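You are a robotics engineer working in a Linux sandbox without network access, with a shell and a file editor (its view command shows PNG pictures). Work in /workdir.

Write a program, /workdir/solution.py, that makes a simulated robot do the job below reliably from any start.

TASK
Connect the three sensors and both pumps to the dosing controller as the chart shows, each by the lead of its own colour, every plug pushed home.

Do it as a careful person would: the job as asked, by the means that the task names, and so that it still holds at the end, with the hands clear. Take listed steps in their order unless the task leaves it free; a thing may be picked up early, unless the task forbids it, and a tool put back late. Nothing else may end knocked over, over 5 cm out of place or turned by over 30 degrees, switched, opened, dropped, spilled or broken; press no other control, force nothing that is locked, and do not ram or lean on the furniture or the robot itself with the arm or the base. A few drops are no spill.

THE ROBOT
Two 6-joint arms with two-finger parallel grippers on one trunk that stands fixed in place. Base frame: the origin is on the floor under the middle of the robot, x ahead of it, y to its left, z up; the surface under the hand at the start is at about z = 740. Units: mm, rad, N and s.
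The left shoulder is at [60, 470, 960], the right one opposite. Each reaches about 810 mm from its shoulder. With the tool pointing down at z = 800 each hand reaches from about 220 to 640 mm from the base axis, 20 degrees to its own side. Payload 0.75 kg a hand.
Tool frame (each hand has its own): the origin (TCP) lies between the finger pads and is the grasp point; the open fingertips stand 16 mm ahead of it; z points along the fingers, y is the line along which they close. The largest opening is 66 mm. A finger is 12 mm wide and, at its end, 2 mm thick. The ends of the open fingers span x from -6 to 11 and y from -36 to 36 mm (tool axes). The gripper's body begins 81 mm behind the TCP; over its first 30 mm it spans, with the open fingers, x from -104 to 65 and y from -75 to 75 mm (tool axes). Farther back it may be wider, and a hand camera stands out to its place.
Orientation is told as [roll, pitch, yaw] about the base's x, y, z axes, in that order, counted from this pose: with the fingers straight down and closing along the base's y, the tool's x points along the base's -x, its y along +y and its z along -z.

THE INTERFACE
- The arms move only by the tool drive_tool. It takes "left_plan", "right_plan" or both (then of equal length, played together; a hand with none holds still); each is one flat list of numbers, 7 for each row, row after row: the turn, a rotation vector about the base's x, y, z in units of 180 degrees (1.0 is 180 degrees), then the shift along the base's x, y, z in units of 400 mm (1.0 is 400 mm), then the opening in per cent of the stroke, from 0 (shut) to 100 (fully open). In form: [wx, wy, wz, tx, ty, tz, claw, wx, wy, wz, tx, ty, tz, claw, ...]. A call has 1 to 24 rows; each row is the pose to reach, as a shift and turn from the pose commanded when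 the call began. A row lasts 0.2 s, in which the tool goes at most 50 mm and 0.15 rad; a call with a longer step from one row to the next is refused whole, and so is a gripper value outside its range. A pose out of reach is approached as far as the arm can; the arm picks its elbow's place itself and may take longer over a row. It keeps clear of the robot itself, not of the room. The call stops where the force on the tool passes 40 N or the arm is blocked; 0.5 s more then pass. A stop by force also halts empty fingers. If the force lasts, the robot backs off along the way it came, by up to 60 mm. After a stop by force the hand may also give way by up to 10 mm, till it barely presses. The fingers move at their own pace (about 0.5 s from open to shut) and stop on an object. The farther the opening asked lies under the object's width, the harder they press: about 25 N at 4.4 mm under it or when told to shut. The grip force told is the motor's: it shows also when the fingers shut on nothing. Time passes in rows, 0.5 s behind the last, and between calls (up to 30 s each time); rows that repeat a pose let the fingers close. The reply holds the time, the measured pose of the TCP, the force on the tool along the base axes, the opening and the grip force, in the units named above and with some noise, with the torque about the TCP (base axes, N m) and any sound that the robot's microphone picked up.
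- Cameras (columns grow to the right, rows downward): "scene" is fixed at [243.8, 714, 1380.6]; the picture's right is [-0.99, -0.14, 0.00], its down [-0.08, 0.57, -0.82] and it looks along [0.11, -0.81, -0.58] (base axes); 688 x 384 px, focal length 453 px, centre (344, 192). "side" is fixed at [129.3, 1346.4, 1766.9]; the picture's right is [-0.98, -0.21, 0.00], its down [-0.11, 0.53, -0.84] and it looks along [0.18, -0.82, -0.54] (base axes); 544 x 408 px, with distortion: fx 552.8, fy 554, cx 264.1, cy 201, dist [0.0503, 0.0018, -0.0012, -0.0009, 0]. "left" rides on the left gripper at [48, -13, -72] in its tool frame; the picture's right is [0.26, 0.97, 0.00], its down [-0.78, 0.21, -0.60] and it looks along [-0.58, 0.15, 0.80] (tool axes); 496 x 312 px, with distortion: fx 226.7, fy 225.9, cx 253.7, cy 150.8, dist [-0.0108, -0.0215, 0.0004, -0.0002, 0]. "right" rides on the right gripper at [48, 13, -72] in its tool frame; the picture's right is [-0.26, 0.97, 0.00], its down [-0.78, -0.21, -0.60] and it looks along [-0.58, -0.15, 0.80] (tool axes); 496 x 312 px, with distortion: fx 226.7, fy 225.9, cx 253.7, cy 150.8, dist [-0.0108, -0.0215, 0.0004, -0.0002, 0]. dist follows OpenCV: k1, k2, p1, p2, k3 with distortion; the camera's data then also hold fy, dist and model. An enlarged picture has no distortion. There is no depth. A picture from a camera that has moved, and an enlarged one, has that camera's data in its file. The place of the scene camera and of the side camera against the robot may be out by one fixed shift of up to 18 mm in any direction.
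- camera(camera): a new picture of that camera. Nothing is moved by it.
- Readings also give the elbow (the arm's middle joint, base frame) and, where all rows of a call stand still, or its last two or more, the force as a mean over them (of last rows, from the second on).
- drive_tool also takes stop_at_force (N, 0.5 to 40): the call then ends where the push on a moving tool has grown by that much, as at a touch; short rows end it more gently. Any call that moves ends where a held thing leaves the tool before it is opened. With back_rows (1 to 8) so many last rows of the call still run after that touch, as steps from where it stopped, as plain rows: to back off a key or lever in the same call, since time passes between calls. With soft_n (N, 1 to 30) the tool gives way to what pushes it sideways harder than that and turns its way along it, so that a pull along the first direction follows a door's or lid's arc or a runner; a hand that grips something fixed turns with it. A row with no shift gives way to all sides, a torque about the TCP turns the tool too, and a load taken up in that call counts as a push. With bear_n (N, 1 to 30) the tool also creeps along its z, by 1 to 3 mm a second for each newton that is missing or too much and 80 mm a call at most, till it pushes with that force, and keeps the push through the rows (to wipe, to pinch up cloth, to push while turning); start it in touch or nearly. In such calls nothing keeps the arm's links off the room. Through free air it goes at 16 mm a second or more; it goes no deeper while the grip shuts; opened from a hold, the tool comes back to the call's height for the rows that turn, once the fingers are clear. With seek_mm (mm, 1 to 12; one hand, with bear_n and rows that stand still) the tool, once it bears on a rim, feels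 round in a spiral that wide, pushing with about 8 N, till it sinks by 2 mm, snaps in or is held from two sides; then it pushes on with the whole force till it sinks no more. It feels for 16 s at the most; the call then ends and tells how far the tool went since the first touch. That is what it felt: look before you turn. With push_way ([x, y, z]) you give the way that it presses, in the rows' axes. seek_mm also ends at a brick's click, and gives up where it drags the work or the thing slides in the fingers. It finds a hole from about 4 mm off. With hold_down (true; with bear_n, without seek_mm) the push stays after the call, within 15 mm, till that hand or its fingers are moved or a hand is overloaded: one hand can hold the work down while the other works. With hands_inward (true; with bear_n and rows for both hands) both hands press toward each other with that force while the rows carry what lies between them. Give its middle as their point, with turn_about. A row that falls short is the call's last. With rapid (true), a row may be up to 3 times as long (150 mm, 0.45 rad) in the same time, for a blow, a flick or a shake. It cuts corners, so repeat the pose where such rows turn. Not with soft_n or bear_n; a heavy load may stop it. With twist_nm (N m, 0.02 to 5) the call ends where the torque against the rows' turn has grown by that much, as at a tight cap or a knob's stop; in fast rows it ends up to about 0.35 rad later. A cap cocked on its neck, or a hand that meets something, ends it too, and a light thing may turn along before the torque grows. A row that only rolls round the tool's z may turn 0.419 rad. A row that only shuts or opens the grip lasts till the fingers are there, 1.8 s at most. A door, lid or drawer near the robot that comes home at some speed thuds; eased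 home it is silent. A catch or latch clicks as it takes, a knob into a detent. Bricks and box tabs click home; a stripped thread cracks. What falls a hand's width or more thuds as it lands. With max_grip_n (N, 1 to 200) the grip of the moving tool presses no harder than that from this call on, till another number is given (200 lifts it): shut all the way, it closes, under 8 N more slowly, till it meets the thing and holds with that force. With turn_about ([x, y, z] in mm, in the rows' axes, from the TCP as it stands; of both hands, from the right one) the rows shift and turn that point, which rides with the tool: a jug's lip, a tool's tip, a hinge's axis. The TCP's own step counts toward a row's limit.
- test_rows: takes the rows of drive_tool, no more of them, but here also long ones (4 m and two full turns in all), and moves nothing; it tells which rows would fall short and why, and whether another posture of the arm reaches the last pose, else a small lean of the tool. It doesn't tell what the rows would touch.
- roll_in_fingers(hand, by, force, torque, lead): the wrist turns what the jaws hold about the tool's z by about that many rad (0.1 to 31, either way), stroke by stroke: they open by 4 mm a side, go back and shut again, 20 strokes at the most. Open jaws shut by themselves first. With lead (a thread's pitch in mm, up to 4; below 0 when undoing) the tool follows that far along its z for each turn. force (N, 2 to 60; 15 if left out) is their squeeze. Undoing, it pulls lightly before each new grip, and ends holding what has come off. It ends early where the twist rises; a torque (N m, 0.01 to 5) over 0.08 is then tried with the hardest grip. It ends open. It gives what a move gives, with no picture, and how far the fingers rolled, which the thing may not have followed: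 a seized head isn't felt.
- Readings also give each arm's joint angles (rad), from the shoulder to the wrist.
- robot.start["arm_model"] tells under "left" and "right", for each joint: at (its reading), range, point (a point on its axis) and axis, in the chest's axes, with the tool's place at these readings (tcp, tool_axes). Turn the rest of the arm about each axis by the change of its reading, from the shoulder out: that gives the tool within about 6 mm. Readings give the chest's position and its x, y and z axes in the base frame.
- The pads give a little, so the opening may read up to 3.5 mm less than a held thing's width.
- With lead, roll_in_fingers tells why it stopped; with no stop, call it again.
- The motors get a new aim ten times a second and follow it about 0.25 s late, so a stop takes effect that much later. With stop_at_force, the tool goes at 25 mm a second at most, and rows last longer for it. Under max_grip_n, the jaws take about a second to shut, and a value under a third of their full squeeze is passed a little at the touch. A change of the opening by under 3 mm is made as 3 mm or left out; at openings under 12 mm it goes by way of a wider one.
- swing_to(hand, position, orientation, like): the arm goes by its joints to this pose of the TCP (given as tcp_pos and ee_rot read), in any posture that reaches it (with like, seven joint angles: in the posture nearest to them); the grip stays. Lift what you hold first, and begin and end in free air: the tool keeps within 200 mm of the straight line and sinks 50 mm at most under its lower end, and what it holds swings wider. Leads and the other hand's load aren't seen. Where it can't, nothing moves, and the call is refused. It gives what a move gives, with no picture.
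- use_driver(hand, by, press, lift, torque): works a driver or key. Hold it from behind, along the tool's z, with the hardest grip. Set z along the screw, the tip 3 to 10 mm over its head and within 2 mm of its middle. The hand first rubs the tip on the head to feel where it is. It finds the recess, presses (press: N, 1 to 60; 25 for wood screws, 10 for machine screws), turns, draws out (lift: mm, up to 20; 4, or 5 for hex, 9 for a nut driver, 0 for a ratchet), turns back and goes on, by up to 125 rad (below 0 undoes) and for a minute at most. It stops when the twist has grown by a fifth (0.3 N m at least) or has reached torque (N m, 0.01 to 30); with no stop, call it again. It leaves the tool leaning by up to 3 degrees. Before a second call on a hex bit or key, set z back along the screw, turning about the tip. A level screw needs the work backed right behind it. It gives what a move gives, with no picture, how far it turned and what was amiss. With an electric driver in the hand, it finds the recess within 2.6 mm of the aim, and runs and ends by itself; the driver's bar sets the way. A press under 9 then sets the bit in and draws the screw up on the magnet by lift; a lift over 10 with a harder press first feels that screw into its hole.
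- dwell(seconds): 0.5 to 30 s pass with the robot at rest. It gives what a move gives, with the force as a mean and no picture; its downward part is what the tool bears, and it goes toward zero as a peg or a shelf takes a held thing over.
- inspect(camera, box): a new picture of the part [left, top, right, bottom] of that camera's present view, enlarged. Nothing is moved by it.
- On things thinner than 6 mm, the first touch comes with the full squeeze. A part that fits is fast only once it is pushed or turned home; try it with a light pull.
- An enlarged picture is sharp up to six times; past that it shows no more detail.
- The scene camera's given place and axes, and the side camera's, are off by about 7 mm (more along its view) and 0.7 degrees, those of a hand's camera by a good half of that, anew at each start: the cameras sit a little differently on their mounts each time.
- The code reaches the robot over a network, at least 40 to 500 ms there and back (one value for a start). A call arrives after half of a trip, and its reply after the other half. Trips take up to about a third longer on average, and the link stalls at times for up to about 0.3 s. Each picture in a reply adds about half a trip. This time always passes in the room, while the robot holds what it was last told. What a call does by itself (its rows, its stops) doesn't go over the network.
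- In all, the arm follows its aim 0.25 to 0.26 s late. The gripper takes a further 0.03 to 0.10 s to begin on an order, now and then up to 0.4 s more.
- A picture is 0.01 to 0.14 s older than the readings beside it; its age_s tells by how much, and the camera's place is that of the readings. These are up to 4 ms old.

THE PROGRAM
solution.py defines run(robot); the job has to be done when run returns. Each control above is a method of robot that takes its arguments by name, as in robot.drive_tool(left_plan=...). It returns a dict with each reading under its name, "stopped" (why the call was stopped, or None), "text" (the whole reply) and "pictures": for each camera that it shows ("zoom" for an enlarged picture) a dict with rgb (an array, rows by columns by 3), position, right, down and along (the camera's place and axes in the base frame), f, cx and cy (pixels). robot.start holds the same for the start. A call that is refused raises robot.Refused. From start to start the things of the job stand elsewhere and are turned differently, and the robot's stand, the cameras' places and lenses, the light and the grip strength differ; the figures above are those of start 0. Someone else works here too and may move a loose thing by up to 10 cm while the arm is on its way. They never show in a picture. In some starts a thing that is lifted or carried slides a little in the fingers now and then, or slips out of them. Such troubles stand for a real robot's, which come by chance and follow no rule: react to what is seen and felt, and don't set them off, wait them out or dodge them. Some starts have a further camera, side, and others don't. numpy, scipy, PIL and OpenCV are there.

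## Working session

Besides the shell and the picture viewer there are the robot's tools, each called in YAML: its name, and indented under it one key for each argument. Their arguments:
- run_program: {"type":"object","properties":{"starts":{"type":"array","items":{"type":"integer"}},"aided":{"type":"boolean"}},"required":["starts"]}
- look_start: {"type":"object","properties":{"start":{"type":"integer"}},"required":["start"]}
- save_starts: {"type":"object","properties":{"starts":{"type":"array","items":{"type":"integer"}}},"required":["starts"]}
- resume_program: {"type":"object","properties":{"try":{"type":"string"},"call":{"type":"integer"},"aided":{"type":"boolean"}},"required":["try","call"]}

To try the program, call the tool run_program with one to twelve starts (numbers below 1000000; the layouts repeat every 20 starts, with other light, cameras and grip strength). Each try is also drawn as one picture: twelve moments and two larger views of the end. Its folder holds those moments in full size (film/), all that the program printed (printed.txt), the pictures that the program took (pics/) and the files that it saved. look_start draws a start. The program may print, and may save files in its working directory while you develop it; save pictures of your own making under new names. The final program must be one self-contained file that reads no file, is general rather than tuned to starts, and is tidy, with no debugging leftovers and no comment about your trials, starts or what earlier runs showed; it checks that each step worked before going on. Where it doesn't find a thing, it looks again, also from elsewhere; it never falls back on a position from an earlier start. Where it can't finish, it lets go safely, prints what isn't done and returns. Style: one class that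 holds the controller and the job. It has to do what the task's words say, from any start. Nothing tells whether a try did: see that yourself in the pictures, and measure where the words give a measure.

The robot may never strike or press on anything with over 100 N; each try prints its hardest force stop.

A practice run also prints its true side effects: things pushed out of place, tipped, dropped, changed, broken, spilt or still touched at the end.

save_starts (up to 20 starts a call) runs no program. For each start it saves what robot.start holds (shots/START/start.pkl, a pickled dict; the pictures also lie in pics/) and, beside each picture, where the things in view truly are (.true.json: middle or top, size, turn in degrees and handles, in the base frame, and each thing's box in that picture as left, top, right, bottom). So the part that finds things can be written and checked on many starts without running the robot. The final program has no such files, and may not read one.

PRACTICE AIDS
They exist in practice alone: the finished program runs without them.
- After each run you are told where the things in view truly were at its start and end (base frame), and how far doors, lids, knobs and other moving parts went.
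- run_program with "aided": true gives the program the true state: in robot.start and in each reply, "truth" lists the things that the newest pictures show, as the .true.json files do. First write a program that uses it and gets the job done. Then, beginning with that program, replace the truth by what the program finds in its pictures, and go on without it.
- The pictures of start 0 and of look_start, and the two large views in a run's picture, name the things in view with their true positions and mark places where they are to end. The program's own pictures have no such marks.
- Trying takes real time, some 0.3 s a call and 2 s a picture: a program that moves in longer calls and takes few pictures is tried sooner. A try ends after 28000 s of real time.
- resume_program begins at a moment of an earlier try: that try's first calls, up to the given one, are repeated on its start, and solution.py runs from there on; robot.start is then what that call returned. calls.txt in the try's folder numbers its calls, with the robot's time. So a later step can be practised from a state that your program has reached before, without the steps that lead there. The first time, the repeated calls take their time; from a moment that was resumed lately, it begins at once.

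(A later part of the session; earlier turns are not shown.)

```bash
        """Feels the pin into its hole and pushes it on; tells whether it clicked."""
        force, stalls, step, aim = 0.0, 0, 3.0, np.array(aim, float)
        target, tip = aim.copy(), self.tip_in(arm, socket, colour)
        for _ in range(20):
            tool = self.holding(arm, socket, colour, roll, np.r_[tip[0] + step, target])
            going, clicked = self.press(arm, tool, colour, force)
            before, tip = tip, self.tip_in(arm, socket, colour)
            inside, stalled = tip[0] > 4, tip[0] - before[0] < 0.9 and tip[0] > -1.5
            if clicked or not going or (stalled and force > 28):
                return clicked
            if inside:
                target, step, force = tip[1:], 2.5, force + 6 * stalled
            elif stalled:
                stalls += 1
                target, step, force = target + 0.8 * (aim - tip[1:]), 1.2, min(force + 4, 10)
                if stalls > 4 or np.linalg.norm(tip[1:] - aim) > 4:
                    return False
        return False

    def insert(self, arm, key, roll):
        """Brings the held plug to a socket and pushes it home."""
        colour, socket = key[0], self.socket(key)
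        self.travel(arm, self.holding(arm, socket, colour, roll, (-42, 0, 30)), 20)
        self.sight_rings(self.look_at(arm, (0, 0, 15), 1.4))
        socket = self.socket(key)
        self.move(arm, self.holding(arm, socket, colour, roll, (-28, 0, 5)), 15)
        for aim in ((0, 0.2), (0, 0.2), (0, 1.2), (0, -1.0), (1.0, 0.2), (-1.0, 0.2)):
            for depth in (-20, -13, -7):
                self.move(arm, self.holding(arm, socket, colour, roll, (depth, *aim)))
            held = arm.held
            socket, seen = self.sight_socket(arm, key)
            if np.linalg.norm(change_between(held, arm.held) * [1, 1, 1, 30, 30, 30]) > 3:
                if self.best_roll(arm, key, arm.held)[0] == np.inf:
                    raise RuntimeError("the plug has turned too far in the fingers")
                continue
            clicked = self.push_home(arm, socket, colour, roll, aim)
            self.ease_off(arm)
            if clicked:
                return
            tip = self.tip_in(arm, socket, colour)
            self.move(arm, self.holding(arm, socket, colour, roll, (-8, *tip[1:])), 4)
        raise RuntimeError("the plug does not go in")

    def ease_off(self, arm):
        """Takes the push off the arm, where it stands."""
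        path = self.path_between(arm, arm.command, arm.joints + arm.lag[:, 0], 4.0)
        self.drive(arm, path[-20:])

    def is_home(self, view, key, roll):
        """Whether the view shows a plug fully in its socket; None if it shows no plug there."""
        home = self.seated(self.socket(key), key[0], roll, PIN[key[0]])
        plug, quality = max((fit_plug(view, key[0], home @ pose(-X * back), (3, 0.7, 0.7, 0.1, 0.02, 0.02))
                             for back in (0, 5, 10)), key=lambda fit: fit[1])
        gap = -(inverse(home) @ plug)[0, 3]
        return None if quality < 0.4 else bool(gap < 2.0)

    def release(self, arm):
        """Opens the fingers and draws them straight back."""
        self.set_opening(arm, 30)
        arm.held = None
        tool = self.true_tool(arm)
        clear = tool @ pose(-Z * 30)
        self.move(arm, self.stepped_back(arm, clear, clear[2, 3] + 25), 15, via=[clear])

    def connect(self, plan):
        arm, key = plan.arm, plan.key
        self.pick(plan)
        cost, roll = self.best_roll(arm, key, arm.held)
        if cost > 10:
            self.lay_down(arm, key)
            return
        self.insert(arm, key, roll)
        self.plugged[key] = Record(arm=arm, roll=roll)
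        self.release(arm)
        view = self.look_at(arm, carried(inverse(self.true_tool(arm)), self.socket(key)[:3, 3]), 1.8)
        self.sight_rings(view)
        self.is_home(view, key, roll)

    # ------------------------------------------------------------ putting a plug aside

    def clutter(self, place):
        """The share of the table round a plug's pose that leads covered when it was last seen."""
        points = carried(place, grid(range(-24, 29, 4), range(-24, 25, 4), (-4,)))
        shares = np.full(len(points), 0.1)
        for view in self.table_views[::-1]:
            seen = self.in_clear_view(view, points)
            shares[seen] = sampled(view.cords, project(view, points)[None])[0][seen]
        return shares.mean()

    def lay_down(self, arm, key):
        """Lays the held plug on a free place from which it can be taken to its socket."""
        grip = grip_on_plug(0, 22, 0)
        taker = min(self.arms.values(), key=lambda other: self.best_roll(other, key, inverse(grip))[0])
        points, choices = hand_points(30), []
        for back, along, yaw in grid((100, 130, 160, 200, 240), range(-150, 151, 30), range(-90, 91, 30)):
            place = self.socket(key) @ pose((-back, along, 7 - SOCKET_HEIGHT), yaw=yaw * DEG)
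            cost = self.strain(arm, place @ inverse(arm.held), points) + self.strain(taker, place @ grip, points)
            if cost < np.inf:
                choices.append((cost + 30 * self.clutter(place) + (back + abs(along) + abs(yaw)) / 150, place))
        if not choices:
            raise RuntimeError("there is no place to lay the plug down")
        place = min(choices, key=lambda choice: choice[0])[1]
        tool = place @ inverse(arm.held)
        self.travel(arm, raised(tool, 55), 20)
        self.move(arm, raised(tool, 12), 15)
        self.move(arm, raised(tool, 1), 6)
        self.release(arm)
        self.expect_plug(key[0], place)

    def expect_plug(self, colour, place):
        self.loose.append(Record(colour=colour, pose=place, quality=0.8, fresh=False, crowding=0, shift=0, opening=28))

    def let_go(self, arm, key):
        """After a step that failed: puts down whatever the hand holds, and lifts the hand clear."""
        if arm.held is not None and self.reply[arm.name + "_grip_width"] > 11:
            try:
                self.move(arm, self.stepped_back(arm, pose(-20 * self.row()[:3, 0]) @ self.true_tool(arm), 810), 10)
                self.lay_down(arm, key)
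                return
            except RuntimeError:
                pass
        tool = self.true_tool(arm)
        if arm.held is not None:
            place = tool @ arm.held
            self.expect_plug(key[0], pose((*place[:2, 3], TABLE + 7), yaw=heading(place)))
        self.release(arm)

    # ------------------------------------------------------------ the job

    def prepare(self):
        for arm, colours in (("left", ("blue", "yellow", "green")), ("right", ("purple", "red"))):
            self.calibrate(self.arms[arm])
            self.search(colours, thorough=False)

    def work(self):
        while len(self.plugged) < len(SOCKETS) and len(self.failures) < 8:
            plan = None
            try:
                plan = self.choose()
                self.connect(plan)
            except RuntimeError as trouble:
                print("trying again:", trouble)
                self.failures.append(plan and plan.key[0])
                if plan:
                    self.let_go(plan.arm, plan.key)

    def run(self):
        self.prepare()
        self.work()
        for arm in self.arms.values():
            self.park(arm)
        for colour, end in SOCKETS:
            if (colour, end) not in self.plugged:
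                print(f"not done: the {colour} lead is not in the {DEVICE[colour] if end == 'device' else end}")


def run(robot):
    Wiring(robot).run()
EOF
python3 - <<'EOF'
s=open('/workdir/src/b_core.py').read()
s=s.replace("parked=False","working=True").replace("        arm.parked = False\n","")
open('/workdir/src/b_core.py','w').write(s)
s=open('/workdir/src/c_job.py').read()
s=s.replace('''        if not arm.working:
            self.take_over(arm)
''','''        self.take_over(arm)
''').replace('''        if arm.working:
            self.travel(arm, hand((250, 380 * arm.side, 1000), yaw=-25 * arm.side))
            arm.working = False
''','''        if arm.working:
            self.go_round(arm, hand((250, 380 * arm.side, 1000), yaw=-25 * arm.side), 35.0)
            arm.working = False
''').replace('''        """Goes to a pose, by way of higher poses if the straight way is too near to things."""
        self.take_over(arm)
''','''        """Goes to a pose, with the other arm out of the way."""
        for other in self.arms.values():
            if other is not arm:
                self.park(other)
        arm.working = True
        self.go_round(arm, tool, stride)

    def go_round(self, arm, tool, stride):
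        """Goes to a pose, by way of higher poses if the straight way is too near to things."""
''').replace('''    def take_over(self, arm):
        for other in self.arms.values():
            if other is not arm:
                self.park(other)
        arm.working = True

''','')
open('/workdir/src/c_job.py','w').write(s)
EOF
cat > dev/debug.py <<'EOF'


# ================================================================ development hooks
import pickle, time, copy, traceback, os
np.set_printoptions(suppress=True, precision=1, linewidth=200)
LOG = []; DRIVES = []; STATES = {}; _T0 = time.time(); _OUT = open("dbg.txt", "w")
def dbg(*a):
    print(*a, file=_OUT, flush=True)
def _wrap(name, after=None, before=None):
    if not hasattr(Wiring, name): return
    old = getattr(Wiring, name)
    def new(self, *a, **k):
        if before: before(self, *a, **k)
        try: r = old(self, *a, **k)
        except RuntimeError as e:
            if not hasattr(e, "told"): e.told = 1; dbg(f"XX c{self.robot._n} t{self.reply['t']} {name}: {e}")
            raise
        if after: after(self, r, *a, **k)
        return r
    setattr(Wiring, name, new)
def _look(self, view, arm, box=None):
    view.n = len(LOG); view.t = self.reply.get("t"); view.call = self.robot._n; view.truth = self.reply.get("truth")
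    view.unknowns = self.unknowns.copy(); view.held = arm.held; view.kind = traceback.extract_stack()[-3].name
    if view.kind == "look_at": view.kind = traceback.extract_stack()[-4].name
    LOG.append(view)
_wrap("look", _look)
def _key(k): return k[0][:2] + k[1][0]
def _rings(self, seen, view, **k):
    d = change_between(self.true_tool(view.arm, view.joints), view.tool); view.seen = seen; view.unknowns = self.unknowns.copy()
    dbg(f"  rings v{view.n}", {_key(k): v for k, v in seen.items()}, "local", d[:3], d[3:] / DEG, "row", self.unknowns[36:39], round(self.unknowns[39] / DEG, 2))
_wrap("sight_rings", _rings)
def _move(self, r, arm, tool, *a, **k):
    d = change_between(tool, self.true_tool(arm))
    dbg(f"    move {arm.name} c{self.robot._n} t{self.reply['t']} to", tool[:3, 3], "err", d[:3], d[3:] / DEG, "F", self.reply[arm.name + "_ft_force"], "via" * bool(k.get("via") or len(a) > 1 and a[1]))
_wrap("move", _move)
def _drive(self, r, arm, path, **k):
    DRIVES.append(dict(call=self.robot._n, arm=arm.name, joints=arm.joints.copy(), command=arm.command.copy(), lag=arm.lag.copy(), options=k, reply={a: b for a, b in self.reply.items() if a != 'pictures'}))
    extra = [l for l in self.reply["text"].split("\n") if not l.startswith(("t:", "left", "right", "chest", "stops so far"))]
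    if extra: dbg(f"  !! c{self.robot._n} t{self.reply['t']}", extra)
_wrap("drive", _drive)
def _plug(p): return f"{p.colour[:2]}({p.pose[0,3]:.0f},{p.pose[1,3]:.0f},{p.pose[2,3]:.0f} h{heading(p.pose)/DEG:.0f} q{p.quality:.2f} c{p.crowding:.1f}{'*' * p.fresh})"
_wrap("note_plugs", lambda s, r, v: dbg(f"  table v{v.n}", *map(_plug, s.loose)))
_wrap("calibrate_mount", lambda s, r, arm, v: dbg("mount", arm.name, r, s.unknowns[arm.slots][12:15]))
_wrap("calibrate", lambda s, r, arm: dbg("calibrated", arm.name, s.unknowns[arm.slots][:12] / DEG, s.unknowns[arm.slots][12:15]))
_wrap("choose", lambda s, p: dbg(f"PLAN c{s.robot._n} t{s.reply['t']}", _key(p.key), p.arm.name, _plug(p.plug), f"lean {p.lean} tilt {p.tilt} cost {p.cost:.1f}"), lambda s: snap(s))
_wrap("close_look", lambda s, r, arm, p: (setattr(LOG[-1], "plug", p.pose), dbg(f"  close v{LOG[-1].n}", _plug(p), p.shift, p.opening)))
_wrap("set_opening", lambda s, w, arm, o: dbg(f"  jaws {o} -> {w}", s.reply[arm.name + "_grasp_force"]))
_FIT = []; _fit_plug = fit_plug
def fit_plug(*a, **k):
    r = _fit_plug(*a, **k); _FIT.append(r); return r
def _held(s, r, arm, colour, v):
    d = inverse(v.held) @ arm.held; v.plug = v.tool @ arm.held; v.colour = colour
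    dbg(f"  held v{v.n} q{max(f[1] for f in _FIT):.2f} n{len(_FIT)} change", d[:3, 3], rotation_vector(d[:3, :3]) / DEG)
_wrap("measure_held", _held, lambda *a: _FIT.clear())
_AT = {}
_wrap("push_home", lambda s, r, *a: dbg("  PUSH", r), lambda s, arm, socket, colour, roll, aim: (_AT.update(socket=socket), dbg("  push from", s.tip_in(arm, socket, colour), "aim", aim)))
_wrap("press", lambda s, r, arm, tool, colour, force: dbg(f"   press c{s.robot._n} f{force:.0f} want", carried(inverse(_AT["socket"]) @ tool @ arm.held, X * (14 + PIN[colour])), "tip", s.tip_in(arm, _AT["socket"], colour), "F", s.reply[arm.name + "_ft_force"]))
_wrap("insert", None, lambda s, arm, key, roll: (snap(s), dbg(f" INSERT c{s.robot._n}", _key(key), "roll", roll)))
def _home(s, r, v, key, roll):
    p, q = max(_FIT, key=lambda f: f[1]); v.plug = p; d = inverse(s.seated(s.socket(key), key[0], roll, PIN[key[0]])) @ p
    dbg(f" HOME v{v.n}", _key(key), r, f"q{q:.2f}", d[:3, 3], rotation_vector(d[:3, :3]) / DEG)
_wrap("is_home", _home, lambda *a: _FIT.clear())
for _n in ("pick", "connect", "go_round", "let_go", "prepare"): _wrap(_n)
_wrap("lay_down", None, lambda s, arm, key: dbg(f" LAY c{s.robot._n}", _key(key)))
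def snap(j):
    d = {k: v for k, v in vars(j).items() if k not in ("robot",)}
    d["reply"] = {k: v for k, v in j.reply.items() if k != "pictures"}
    d["table_views"] = [Record(**{**vars(v), "image": np.zeros(v.image.shape[:2] + (0,)), "cords": v.cords.astype(np.uint8)}) for v in j.table_views]
    import zlib; STATES[j.robot._n] = zlib.compress(pickle.dumps(d))
def restore(robot, run, call):
    import glob, zlib
    states, start = pickle.load(open(glob.glob(f"/workdir/runs/{run}*/states.pkl")[0], "rb"))
    class Proxy:
        def __getattr__(self, k): return getattr(robot, k)
    p = Proxy(); p.start = start
    j = Wiring(p); vars(j).update(pickle.loads(zlib.decompress(states[call]))); return j
def save(job):
    out = []
    for v in LOG:
        d = dict(vars(v)); d["rgb"] = np.clip(v.image * v.arm.white + 0.5, 0, 255).astype(np.uint8); d["white"] = v.arm.white; d["arm"] = v.arm.name; del d["image"]; d.pop("cords", 0); out.append(d)
    pickle.dump(dict(views=out, start={k: v for k, v in job.robot.start.items()}, unknowns=job.unknowns, drives=DRIVES), open("log.pkl", "wb"))
    pickle.dump((STATES, job.robot.start), open("states.pkl", "wb"))
    dbg("END plugged", len(job.plugged), "failures", job.failures, "t", job.reply["t"], "wall", round(time.time() - _T0), "cpu", round(time.process_time()))
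RESUME = None
def run(robot):
    job = restore(robot, *RESUME) if RESUME else Wiring(robot)
    if RESUME: job.prepare = lambda: None
    try: job.run()
    except Exception: dbg(traceback.format_exc()); raise
    finally: vars(job).pop("prepare", 0); save(job)
EOF
sed -i 's/if k not in ("robot",)}/if k not in ("robot", "prepare")}/' dev/debug.py
cat > dev/build.sh <<'EOF'
#!/bin/bash
cd /workdir; cat src/a_head.py > solution.py; printf '\n\n' >> solution.py; cat src/b_core.py src/c_job.py >> solution.py
if [ "$1" != final ]; then cat dev/debug.py >> solution.py; fi
if [ -n "$2" ]; then echo "RESUME = ('$1', $2)" >> solution.py; fi
python3 -m py_compile solution.py
EOF
chmod +x dev/build.sh; tail -c 200 src/a_head.py | cat -A | tail -4; tail -c 100 src/b_core.py | cat -A | tail -3
sed -i "s#exec(open('/workdir/src/a_head.py').read()); exec(open('/workdir/src/b_core.py').read())#exec(open('/workdir/src/a_head.py').read()+open('/workdir/src/b_core.py').read()+open('/workdir/src/c_job.py').read())#" dev/lib.py
cat > /tmp/t.py <<'EOF'
exec(open('/workdir/dev/lib.py').read())
import time
j,vs=load('008'); j.row_found=True; L=j.arms['left']; print(L.limits, L.points[1], np.linalg.norm(L.points[2]-L.points[1]),np.linalg.norm(L.points[4]-L.points[2]), np.linalg.norm(L.home[:3,3]-L.points[4]))
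j.note_plugs(vs[6])
for p in j.loose:
    t=time.time(); pl=j.plan_for(p); print(p.colour,p.pose[:3,3],round(p.quality,2),p.fresh,round(p.crowding,2),p.shift,p.opening,pl.key,pl.arm.name,pl.lean,pl.tilt,round(pl.cost,2),j.best_roll(pl.arm,pl.key,inverse(grip_on_plug(0,pl.tilt,0))),round(time.time()-t,2))
EOF
python3 /tmp/t.py
```

```text
        corners.append(np.array([x[best], y[best], z[best]]))$
    return corners$
$
$
lf.drive(arm, [forward(arm, arm.command)] * 3)$
        return self.reply[arm.name + "_grip_width"]$
$
[[-3.05  3.05]
 [-1.82  1.22]
 [ 0.03  3.11]
 [-3.05  3.05]
 [-1.83  2.2 ]
 [-3.05  3.05]] [ 60.  470.  960.2] 305.8361325939106 300.00831655139166 199.71745041432914
blue [301.89  -7.16 745.49] 1.0 True 0.0 0 28 ('blue', 'device') left 0 22 0.43 (np.float64(0.4314829018179257), 0) 0.05
blue [263.33   0.73 745.34] 0.99 True 0.0 0 28 ('blue', 'controller') left 0 22 0.39 (np.float64(0.39117282025001776), 0) 0.05
yellow [354.15   4.57 746.26] 0.99 True 0.0 0 28 ('yellow', 'controller') left 0 22 0.72 (np.float64(0.7181683268402689), -10) 0.05
yellow [392.66  12.37 746.2 ] 0.99 False 0.0 0 28 ('yellow', 'device') left 0 22 0.31 (np.float64(0.3074539620241527), 0) 0.05
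green [444.59  49.45 746.81] 0.99 False 0.0 0 28 ('green', 'controller') left 0 22 1.8 (np.float64(1.8041430970280554), -20) 0.05
green [482.8   66.41 746.8 ] 0.97 False 0.0 0 28 ('green', 'device') left 16 22 2.09 (np.float64(0.3074539620241527), 0) 0.04
purple [ 322.03 -101.38  745.89] 0.94 True 0.0 0 28 ('purple', 'controller') right 0 22 1.18 (np.float64(1.1810818779865908), 10) 0.05
purple [361.59 -91.52 746.05] 0.89 True 0.0 0 28 ('purple', 'device') right 0 22 0.31 (np.float64(0.3074539620241527), 0) 0.04
```

```bash
cd /workdir; dev/build.sh dev
```

```text
(no output)
```

run_program:
  starts: [0,11]

```text
start 0: the program ran to its end; ended at 912 s after 508 calls; force stops 4, the hardest at 40 N; side effects: none; picture: runs/010_start0/film.png
truly, at the start (base frame, mm): blue lead middle [322.0, 122.0, 744.0]; blue plug middle [255.0, -3.0, 747.0], turned 136.0 degrees; blue plug middle [294.0, -11.0, 747.0], turned -164.0 degrees; yellow lead middle [344.0, 140.0, 745.0]; yellow plug middle [347.0, 0.0, 747.0], turned -61.0 degrees; yellow plug middle [385.0, 7.0, 747.0], turned -67.0 degrees; green lead middle [400.0, 178.0, 745.0]; green plug middle [438.0, 44.0, 747.0], turned 14.0 degrees; green plug middle [477.0, 61.0, 747.0], turned 26.0 degrees; purple lead middle [377.0, -227.0, 743.0]; purple plug middle [314.0, -103.0, 747.0], turned 117.0 degrees; purple plug middle [353.0, -94.0, 747.0], turned -50.0 degrees; red lead middle [438.0, -288.0, 744.0]; red plug middle [439.0, -151.0, 747.0], turned -129.0 degrees; red plug middle [478.0, -157.0, 747.0], turned 177.0 degrees
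truly, at the end (base frame, mm): blue lead middle [425.0, 189.0, 780.0]; blue plug middle [517.0, 100.0, 785.0], turned -30.0 degrees; blue plug middle [518.0, 325.0, 785.0], turned 93.0 degrees; yellow lead middle [421.0, 171.0, 774.0]; yellow plug middle [518.0, 55.0, 785.0], turned 89.0 degrees; yellow plug middle [518.0, 262.0, 785.0], turned 95.0 degrees; green lead middle [418.0, 143.0, 768.0]; green plug middle [518.0, 10.0, 785.0], turned 90.0 degrees; green plug middle [518.0, 199.0, 785.0], turned 112.0 degrees; purple lead middle [387.0, -131.0, 761.0]; purple plug middle [516.0, -50.0, 785.0], turned 84.0 degrees; purple plug middle [516.0, -210.0, 785.0], turned -74.0 degrees; red lead middle [392.0, -209.0, 761.0]; red plug middle [516.0, -100.0, 785.0], turned -10.0 degrees; red plug middle [515.0, -305.0, 785.0], turned 149.0 degrees
trying again: the plug does not go in

start 11: the program ran to its end; ended at 715 s after 528 calls; force stops 1, the hardest at 40 N; side effects: none; picture: runs/010_start11/film.png
truly, at the start (base frame, mm): blue lead middle [277.0, 37.0, 743.0]; blue plug middle [247.0, -99.0, 747.0], turned -121.0 degrees; blue plug middle [287.0, -102.0, 747.0], turned -92.0 degrees; yellow lead middle [400.0, 38.0, 744.0]; yellow plug middle [337.0, -83.0, 747.0], turned 82.0 degrees; yellow plug middle [375.0, -96.0, 747.0], turned 44.0 degrees; green lead middle [377.0, 130.0, 743.0]; green plug middle [366.0, -9.0, 747.0], turned 95.0 degrees; green plug middle [406.0, -7.0, 747.0], turned -85.0 degrees; purple lead middle [290.0, -321.0, 743.0]; purple plug middle [249.0, -190.0, 747.0], turned -23.0 degrees; purple plug middle [288.0, -183.0, 747.0], turned -15.0 degrees; red lead middle [429.0, -363.0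, 743.0]; red plug middle [400.0, -234.0, 747.0], turned 114.0 degrees; red plug middle [439.0, -224.0, 747.0], turned 92.0 degrees
truly, at the end (base frame, mm): blue lead middle [283.0, 128.0, 752.0]; blue plug middle [249.0, -81.0, 747.0], turned 167.0 degrees; blue plug middle [468.0, 225.0, 785.0], turned 144.0 degrees; yellow lead middle [413.0, 109.0, 778.0]; yellow plug middle [466.0, -45.0, 785.0], turned -89.0 degrees; yellow plug middle [468.0, 162.0, 785.0], turned 77.0 degrees; green lead middle [339.0, 5.0, 761.0]; green plug middle [468.0, -90.0, 785.0], turned -94.0 degrees; green plug middle [468.0, 99.0, 785.0], turned 126.0 degrees; purple lead middle [337.0, -232.0, 762.0]; purple plug middle [466.0, -150.0, 785.0], turned -179.0 degrees; purple plug middle [466.0, -310.0, 785.0], turned 132.0 degrees; red lead middle [442.0, -325.0, 793.0]; red plug middle [465.0, -201.0, 785.0], turned 80.0 degrees; red plug middle [465.0, -405.0, 786.0], turned -95.0 degrees
trying again: something is in the way of the fingers
trying again: something is in the way of the fingers
trying again: something is in the way of the fingers
trying again: something is in the way of the fingers
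trying again: something is in the way of the fingers
trying again: something is in the way of the fingers
trying again: something is in the way of the fingers
trying again: something is in the way of the fingers
not done: the blue lead is not in the controller
```

```bash
cd /workdir; for r in runs/010*; do echo $r; grep -E "^(PLAN|XX|END| HOME|  PUSH| LAY|mount|calib|Trace)" $r/dbg.txt | cut -c1-200; done
```

```text
runs/010_start0
mount left True [ 9.3  2.3 -2.1]
calibrated left [ 0.2  0.2 -0.5 -1.9 -0.2  2.4  0.   0.   0.1  0.  -0.  -0. ] [ 9.3  2.  -1.9]
mount right True [-4.5  1.6  2.9]
calibrated right [-1.3 -0.3  0.2  2.6  1.4  1.2  0.  -0.1  0.  -0.  -0.  -0. ] [-4.5  1.5  2.8]
PLAN c33 t58.0 rec right re(438,-153,746 h80 q0.99 c0.0*) lean 0 tilt 22 cost 0.4
  PUSH False
  PUSH True
 HOME v20 rec True q0.63 [ 0.4 -0.3 -0.1] [-2.7  0.   0.1]
PLAN c82 t146.0 red right re(479,-153,747 h42 q0.99 c0.0*) lean -8 tilt 22 cost 2.3
  PUSH True
 HOME v26 red True q0.67 [ 0.3 -0.4 -0. ] [-1.   0.1  0.2]
PLAN c113 t205.4 pud right pu(354,-94,745 h107 q1.00 c0.0*) lean 0 tilt 22 cost 0.3
  PUSH True
 HOME v32 pud True q0.63 [ 0.5  0.1 -0.3] [-0.5 -0.1 -0.2]
PLAN c146 t265.1 grd left gr(479,62,747 h-64 q1.00 c0.0*) lean 16 tilt 22 cost 2.2
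  PUSH True
 HOME v38 grd True q0.62 [-0.1  0.   0.2] [-0.5  0.1  0.6]
PLAN c183 t329.4 grc left gr(438,49,747 h-71 q1.00 c0.0*) lean 0 tilt 22 cost 1.8
  PUSH True
 HOME v44 grc True q0.51 [0.2 0.6 0.1] [ 4.   0.3 -0.8]
PLAN c218 t391.9 yed left ye(383,-5,746 h-64 q1.00 c0.0*) lean 0 tilt 22 cost 0.3
  PUSH False
  PUSH True
 HOME v51 yed True q0.61 [-0.2 -0.1  0.1] [-1.9 -0.   0.2]
PLAN c267 t477.6 yec left ye(365,-1,746 h-95 q1.00 c0.0*) lean 0 tilt 22 cost 0.8
  PUSH True
 HOME v57 yec True q0.61 [-0.   0.2 -0.1] [ 2.6 -0.1  0.2]
PLAN c302 t539.3 bld left bl(296,-19,746 h-118 q1.00 c0.0*) lean 0 tilt 22 cost 0.4
  PUSH True
 HOME v63 bld True q0.65 [-0.6 -0.4  0. ] [-3.7 -0.1  0.9]
PLAN c336 t601.5 blc left bl(259,2,746 h-120 q1.00 c0.0*) lean 0 tilt 22 cost 0.4
  PUSH True
 HOME v69 blc True q0.68 [-0.8  0.2 -0.1] [ 2.8 -0.1  0.5]
PLAN c372 t665.2 puc right pu(315,-105,745 h111 q1.00 c0.0*) lean 0 tilt 22 cost 0.8
  PUSH False
  PUSH False
  PUSH False
  PUSH False
  PUSH False
XX c470 t842.2 insert: the plug does not go in
 LAY c471 puc
PLAN c478 t856.4 puc right pu(436,-45,745 h15 q1.00 c0.0*) lean 0 tilt 22 cost 0.8
  PUSH True
 HOME v85 puc True q0.67 [ 0.1  0.4 -0.3] [-0.7 -0.1 -0.6]
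END plugged 10 failures ['purple'] t 911.7 wall 1669 cpu 22
runs/010_start11
mount left True [ 1.1  2.3 -2.1]
calibrated left [ 0.1  0.1 -0.3 -0.7  1.7 -1.4  0.  -0.   0.   0.  -0.   0. ] [ 1.5  2.4 -2. ]
mount right True [-2.1  2.4  3. ]
calibrated right [ 0.6  0.1 -0.4 -1.   0.8 -1.   0.   0.  -0.   0.   0.  -0. ] [-1.9  2.2  3. ]
PLAN c33 t42.1 rec right re(399,-232,747 h105 q1.00 c0.0*) lean -16 tilt 22 cost 2.6
  PUSH False
  PUSH False
  PUSH False
  PUSH True
 HOME v22 rec True q0.66 [-0.   0.2  0.1] [-0.2  0.  -0. ]
PLAN c114 t155.8 yec right ye(336,-80,747 h-110 q1.00 c0.0*) lean 0 tilt 22 cost 1.3
  PUSH True
 HOME v28 yec True q0.65 [0.2 0.1 0.1] [-2.4  0.1 -0.2]
PLAN c149 t201.5 red right re(444,-220,747 h76 q0.96 c0.0*) lean -24 tilt 32 cost 6.9
  PUSH True
 HOME v37 red True q0.47 [ 0.3 -0.2 -0.2] [1.1 0.1 0.4]
PLAN c199 t279.3 pud right pu(289,-182,745 h99 q1.00 c0.0*) lean 0 tilt 22 cost 0.6
  PUSH True
 HOME v43 pud True q0.61 [ 0.5 -0.2 -0.1] [-3.2 -0.  -0.4]
PLAN c231 t319.9 puc right pu(248,-199,745 h97 q0.99 c0.0*) lean 8 tilt 22 cost 0.8
  PUSH True
 HOME v49 puc True q0.89 [ 0.5 -0.1 -0.3] [0.2 0.3 0.2]
PLAN c264 t365.1 yed left ye(374,-94,746 h-112 q0.99 c0.0*) lean 16 tilt 22 cost 3.1
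  PUSH True
 HOME v55 yed True q0.64 [0.1 0.1 0.1] [-2.6  0.1 -0. ]
PLAN c298 t409.4 bld left bl(286,-100,746 h-93 q0.99 c0.0*) lean 0 tilt 22 cost 0.8
  PUSH True
 HOME v61 bld True q0.65 [-0.2 -0.4 -0. ] [-1.9 -0.1  0.8]
PLAN c333 t452.7 grc right gr(365,-6,746 h-86 q0.99 c0.0*) lean 8 tilt 12 cost 4.3
  PUSH True
 HOME v67 grc True q0.68 [0.2 0.1 0. ] [-3.2  0.  -0.9]
PLAN c370 t511.3 blc right bl(249,-79,746 h-81 q1.00 c0.0*) lean 0 tilt 22 cost 1.0
XX c377 t517.9 pick: something is in the way of the fingers
PLAN c381 t523.5 blc right bl(249,-79,746 h-81 q1.00 c0.0*) lean 0 tilt 22 cost 1.0
XX c389 t531.6 pick: something is in the way of the fingers
PLAN c394 t542.9 grd left gr(401,-7,747 h-88 q0.99 c1.0*) lean 8 tilt 22 cost 0.8
  PUSH False
  PUSH True
 HOME v78 grd True q0.69 [0.3 0.3 0.3] [-0.9 -0.1 -0. ]
PLAN c459 t634.2 blc left bl(247,-79,746 h-75 q1.00 c0.0*) lean 0 tilt 22 cost 0.9
XX c467 t641.9 pick: something is in the way of the fingers
PLAN c471 t646.9 blc left bl(248,-79,746 h-75 q1.00 c0.0*) lean 0 tilt 22 cost 0.9
XX c479 t655.0 pick: something is in the way of the fingers
PLAN c483 t659.9 blc left bl(247,-79,745 h-74 q1.00 c0.0*) lean 0 tilt 22 cost 0.9
XX c490 t666.9 pick: something is in the way of the fingers
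PLAN c494 t671.6 blc left bl(248,-79,745 h-74 q1.00 c0.0*) lean 0 tilt 22 cost 0.9
XX c501 t678.6 pick: something is in the way of the fingers
PLAN c505 t683.3 blc left bl(247,-79,746 h-74 q1.00 c0.0*) lean 0 tilt 22 cost 0.9
XX c513 t691.5 pick: something is in the way of the fingers
PLAN c517 t696.2 blc left bl(247,-79,745 h-75 q1.00 c0.0*) lean 0 tilt 22 cost 0.9
XX c526 t706.8 pick: something is in the way of the fingers
END plugged 9 failures ['blue', 'blue', 'blue', 'blue', 'blue', 'blue', 'blue', 'blue'] t 714.9 wall 1476 cpu 25
```

View /workdir/runs/010_start11/film.png

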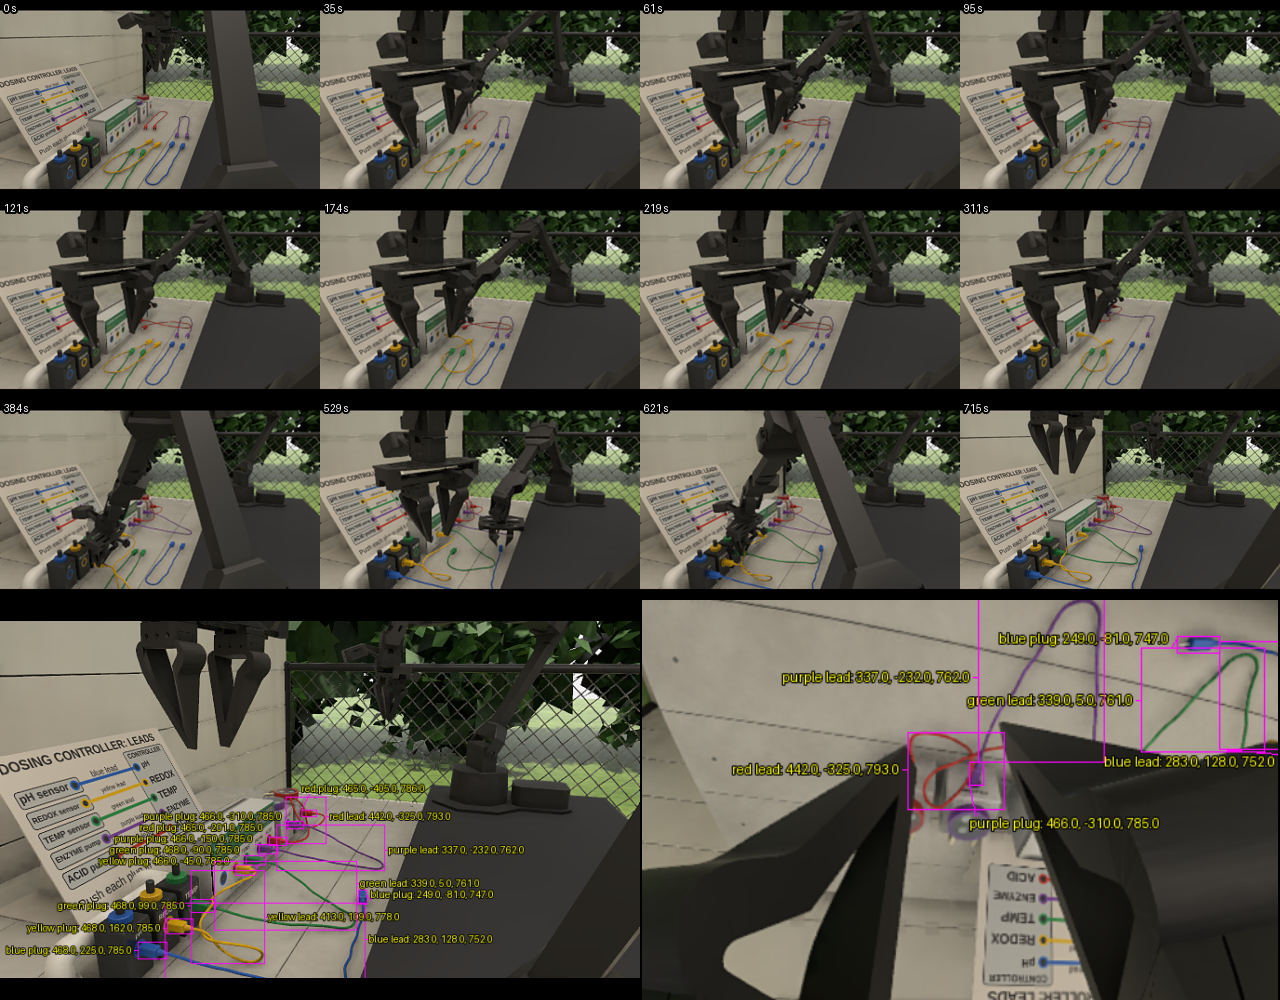

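```bash
cd /workdir; sed -n '/^PLAN c33 /,/^PLAN c114/p' runs/010_start11/dbg.txt | cut -c1-170
```

```text
PLAN c33 t42.1 rec right re(399,-232,747 h105 q1.00 c0.0*) lean -16 tilt 22 cost 2.6
    move right c34 t45.8 to [ 383.4 -239.6  806.7] err [-4.  -5.5 -1.2] [-1.   1.5  0.3] F [9.8, 3.7, -5.8] 
  close v15 re(399,-231,747 h105 q1.00 c0.0*) 0 28
    move right c36 t47.0 to [ 388.  -237.3  789.3] err [-1.2 -0.9  1.1] [-0.4 -0.5  0.2] F [-7.3, -4.4, 5.5] 
    move right c37 t48.0 to [ 391.8 -236.3  775.8] err [-1.  -0.4 -0.7] [-0.2  0.1  0. ] F [-7.2, -3.3, 4.0] 
    move right c38 t49.2 to [ 394.2 -235.6  767.2] err [ 0.2  0.4 -0.1] [-0.2  0.  -0. ] F [-6.7, -2.2, 6.6] 
    move right c39 t50.4 to [ 396.  -235.1  760.4] err [-0.1  0.5  3.1] [ 0.2 -0.3 -0. ] F [-12.3, -7.9, 17.8] 
    move right c40 t51.4 to [ 396.  -235.1  760.4] err [-0.3  0.3  2.8] [-0.1  0.2 -0.5] F [-13.9, -6.2, 17.4] 
  jaws 0 -> 12.8 32.8
    move right c42 t55.2 to [ 375.9 -236.9  829.5] err [-1.2  0.9 -4.4] [0.2 0.5 0.4] F [7.8, 3.6, -8.1] via
  held v16 q0.76 n1 change [-1.5  0.2  0.2] [-0.6 -2.4 -0.8]
 INSERT c43 rec roll 0
    move right c44 t59.4 to [ 411.4 -199.6  828.2] err [ -8.3   6.5 -11. ] [1.  1.5 2.1] F [-6.9, -7.0, 3.3] 
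  rings v17 {'rec': 48} local [ 0.4 -0.1 -0.2] [-0. -0. -0.] row [478.3 -89.2   1.3] 0.14
    move right c46 t60.8 to [ 425.7 -199.6  803.2] err [-0.5  1.8 -0. ] [ 0.7 -0.2  0.4] F [-7.3, -5.7, 4.5] 
    move right c47 t61.8 to [ 433.7 -199.6  798.4] err [0.1 1.8 0.4] [ 0.4 -0.1 -0.2] F [-8.7, -6.5, 2.3] 
    move right c48 t62.8 to [ 440.7 -199.6  798.4] err [-0.1  1.1 -0.1] [ 0.2 -0.1 -0.2] F [-8.0, -6.5, 2.4] 
    move right c49 t63.8 to [ 446.7 -199.6  798.4] err [-0.2  0.3  0.1] [ 0.1 -0.1 -0.1] F [-9.7, -7.9, 2.7] 
  rings v18 {'rec': 21} local [ 0.  -0.1  0.1] [-0. -0.  0.] row [478.3 -89.2   1.3] 0.14
  held v18 q0.77 n1 change [ 0.3 -0.1 -0.7] [-0.9 -3.3  0.3]
  push from [-6.9  0.3  1.1] aim (0, 0.2)
   press c51 f0 want [-3.9  0.   0.2] tip [-4.7 -0.1  0.2] F [-9.1, -5.3, 1.9]
   press c52 f0 want [-1.7  0.   0.2] tip [-1.  -0.7 -0.1] F [-4.9, -4.4, 3.0]
   press c53 f0 want [2.  0.  0.2] tip [ 1.1 -0.1 -0.1] F [-10.4, -6.8, 1.9]
   press c54 f0 want [4.1 0.  0.2] tip [ 2.6  0.1 -0.5] F [-5.2, -2.6, 4.1]
   press c55 f0 want [5.6 0.  0.2] tip [ 3.2  0.  -0.7] F [-13.5, -7.7, 3.8]
   press c56 f4 want [ 4.4 -0.   0.9] tip [ 3.2 -0.2 -0.5] F [9.9, 11.1, -6.0]
   press c57 f8 want [4.4 0.1 1.4] tip [3.4 0.1 0.4] F [-9.5, -2.6, -11.0]
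   press c58 f10 want [4.6 0.  1.2] tip [3.8 0.1 0. ] F [2.8, 8.1, -6.6]
   press c59 f10 want [ 5.  -0.   1.4] tip [3.8 0.1 0.4] F [-12.1, -1.1, -11.6]
  PUSH False
    move right c61 t81.3 to [ 446.1 -199.6  798.9] err [-3.2 -2.6 -3.1] [-0.4  0.8 -0.3] F [11.3, 6.8, -5.6] 
    move right c62 t82.3 to [ 434.1 -199.6  799. ] err [ 0.6  0.2 -0.3] [-0.1 -0.2  0.1] F [9.6, 8.4, -6.0] 
    move right c63 t83.3 to [ 441.1 -199.6  799. ] err [-0.1  0.1 -0.1] [ 0.3  0.1 -0.2] F [-8.7, -8.0, 1.9] 
    move right c64 t84.3 to [ 447.1 -199.6  799. ] err [ 0.2 -0.5  0.2] [-0.1  0.3  0.3] F [-9.8, -6.6, 2.3] 
  rings v19 {'rec': 17} local [ 0.  -0.1 -0.1] [-0. -0.  0.] row [478.3 -89.2   1.3] 0.14
  held v19 q0.79 n1 change [ 0.2 -0.1 -0.4] [ 0.  -0.5 -0. ]
  push from [-6.6 -0.5 -0.2] aim (0, 0.2)
   press c66 f0 want [-3.6  0.   0.2] tip [-4.5  1.   0.8] F [-9.7, -6.6, 2.4]
   press c67 f0 want [-1.5  0.   0.2] tip [-3.2  0.8  0.6] F [-10.2, -6.8, 1.5]
   press c68 f0 want [-0.2  0.   0.2] tip [-2.3  1.3  0.5] F [-9.6, -6.4, 1.9]
   press c69 f0 want [0.7 0.  0.2] tip [-0.9  1.6  0.4] F [-9.4, -5.7, 2.3]
   press c70 f0 want [2.1 0.  0.2] tip [0.3 1.4 0. ] F [-9.1, -7.1, 2.7]
   press c71 f0 want [3.3 0.  0.2] tip [ 1.8  0.1 -0.7] F [-10.0, -7.1, 4.1]
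   press c72 f0 want [4.8 0.  0.2] tip [ 2.4  0.2 -0.5] F [-12.6, -8.6, 3.5]
   press c73 f4 want [ 3.6 -0.2  0.8] tip [ 3.2  0.2 -0. ] F [0.1, 1.8, -9.9]
   press c74 f8 want [ 4.4 -0.3  0.9] tip [ 3.6  0.1 -0.2] F [5.6, 8.0, -7.7]
   press c75 f10 want [ 4.8 -0.4  1.3] tip [ 3.7 -0.   0.4] F [-5.5, 1.2, -12.5]
   press c76 f10 want [ 4.9 -0.3  1.1] tip [3.7 0.  0.6] F [-9.4, -0.8, -9.3]
  PUSH False
    move right c78 t102.4 to [ 445.9 -199.5  799.7] err [-0.8 -0.3  1.2] [ 0.1 -0.  -0.4] F [11.9, 7.1, -4.9] 
    move right c79 t103.4 to [ 433.9 -199.5  800.7] err [ 0.2 -0.3  0.6] [ 0.2 -0.  -0.1] F [10.2, 7.4, -5.5] 
    move right c80 t104.4 to [ 440.9 -199.5  800.7] err [-0.6  1.   0.1] [-0.1  0.  -0.1] F [-10.4, -7.7, 1.9] 
    move right c81 t105.4 to [ 446.9 -199.5  800.7] err [-0.1 -0.4 -1.2] [-0.1  0.1  0.1] F [-9.4, -7.4, 1.8] 
  rings v20 {'rec': 18} local [ 0.1  0.  -0.5] [-0. -0.  0.] row [478.3 -89.2   1.3] 0.14
  held v20 q0.76 n6 change [-0.3  0.1  0.2] [0.2 1.7 0. ]
  push from [-7.4 -0.2 -0.9] aim (0, 1.2)
   press c83 f0 want [-4.4  0.   1.2] tip [-4.4 -0.1  0.2] F [7.7, 4.4, -6.0]
   press c84 f0 want [-1.4 -0.   1.2] tip [-2.   1.   0.3] F [-8.2, -5.5, 3.9]
   press c85 f0 want [ 1.  -0.   1.2] tip [0.2 0.9 0.1] F [-10.4, -6.6, 1.9]
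   press c86 f0 want [ 3.2 -0.   1.2] tip [ 2.1  0.1 -0.9] F [-10.5, -8.0, 2.4]
   press c87 f0 want [5.1 0.  1.2] tip [ 2.3  0.2 -0.9] F [-10.7, -6.1, 0.8]
   press c88 f4 want [ 3.5 -0.2  2.8] tip [ 3.1  0.1 -0.8] F [8.8, 10.0, -7.8]
   press c89 f8 want [ 4.3 -0.3  4.5] tip [ 2.6 -0.1  0.4] F [-7.5, -1.6, -15.3]
   press c90 f10 want [ 3.8 -0.2  5.1] tip [3.2 0.1 0.2] F [5.3, 9.5, -8.7]
   press c91 f10 want [ 4.4 -0.3  5.9] tip [3.  0.  0.4] F [-7.9, -0.8, -15.2]
  PUSH False
    move right c93 t124.9 to [ 445.9 -199.5  799.8] err [ 1.1 -0.1 -0.9] [-0.2 -0.  -0.2] F [11.0, 9.1, -5.5] 
    move right c94 t125.9 to [ 433.9 -199.7  798.7] err [-0.5  0.2  0.2] [-0.1 -0.   0.2] F [9.9, 7.5, -5.0] 
    move right c95 t126.9 to [ 440.9 -199.7  798.7] err [-0.9  0.  -0.9] [ 0.1  0.1 -0.2] F [-8.9, -7.2, 1.4] 
    move right c96 t127.9 to [ 446.9 -199.7  798.7] err [ 0.5 -0.7  0.5] [ 0.1  0.1 -0.3] F [-9.3, -7.2, 2.4] 
  rings v21 {'rec': 19} local [ 0.2 -0.2 -0.3] [-0. -0.  0.] row [478.3 -89.2   1.3] 0.14
  held v21 q0.75 n13 change [-0.3  0.1  0.2] [-0.1  3.2 -0.1]
  push from [-6.8 -0.9 -1.5] aim (0, -1.0)
   press c98 f0 want [-3.8  0.  -1. ] tip [-5.   0.9  0.1] F [10.2, 6.9, -5.8]
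   press c99 f0 want [-2.  0. -1.] tip [-1.7  0.6  0.3] F [-7.4, -6.0, 4.7]
   press c100 f0 want [ 1.3  0.  -1. ] tip [ 0.3  0.6 -0.9] F [-8.3, -6.7, 2.0]
   press c101 f0 want [ 3.3  0.  -1. ] tip [ 2.   0.1 -1.2] F [-12.6, -9.2, 3.7]
   press c102 f0 want [ 5.  0. -1.] tip [ 3.   0.1 -1.3] F [-13.7, -9.4, 6.4]
   press c103 f0 want [ 6.  0. -1.] tip [ 3.7  0.2 -1.3] F [-15.3, -9.3, 5.8]
   press c104 f4 want [ 4.9 -0.2 -0.8] tip [ 3.8  0.2 -1.2] F [-9.6, -4.3, 4.5]
   press c105 f8 want [ 5.  -0.3 -0.6] tip [ 4.7  0.1 -0.8] F [3.0, 7.1, -8.1]
   press c106 f14 want [ 7.2  0.1 -0.8] tip [ 6.2  0.1 -0.9] F [-21.7, -9.5, 5.8]
   press c107 f14 want [ 8.7  0.1 -0.9] tip [ 6.5  0.1 -1. ] F [-22.5, -8.5, 7.3]
  !! c108 t146.2 ['heard: snap']
   press c108 f20 want [ 9.   0.1 -1. ] tip [10.7  0.  -1.3] F [-19.1, -6.1, 4.4]
  PUSH True
  jaws 30 -> 29.8 0.1
    move right c111 t151.0 to [ 446.7 -200.3  851.5] err [0.3 1.3 0.4] [0.1 0.1 0.4] F [10.2, 7.4, -6.2] via
  rings v22 {'puc': 48, 'rec': 26} local [ 0.  -0.1 -0.1] [ 0. -0. -0.] row [478.8 -88.9   1.4] 0.2
 HOME v22 rec True q0.66 [-0.   0.2  0.1] [-0.2  0.  -0. ]
    move right c113 t155.8 to [340.7 -79.6 883.5] err [-0.5  2.5  0.4] [-1.4  0.4  0.2] F [-6.8, -11.0, -0.5] 
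  table v23 bl(243,-96,746 h-95 q1.00 c0.0) bl(284,-100,746 h-94 q0.87 c0.0) ye(336,-80,747 h-110 q1.00 c0.0*) ye(374,-94,746 h-109 q1.00 c0.0*) gr(402,-4,746 h-87 q1.00 
PLAN c114 t155.8 yec right ye(336,-80,747 h-110 q1.00 c0.0*) lean 0 tilt 22 cost 1.3
```

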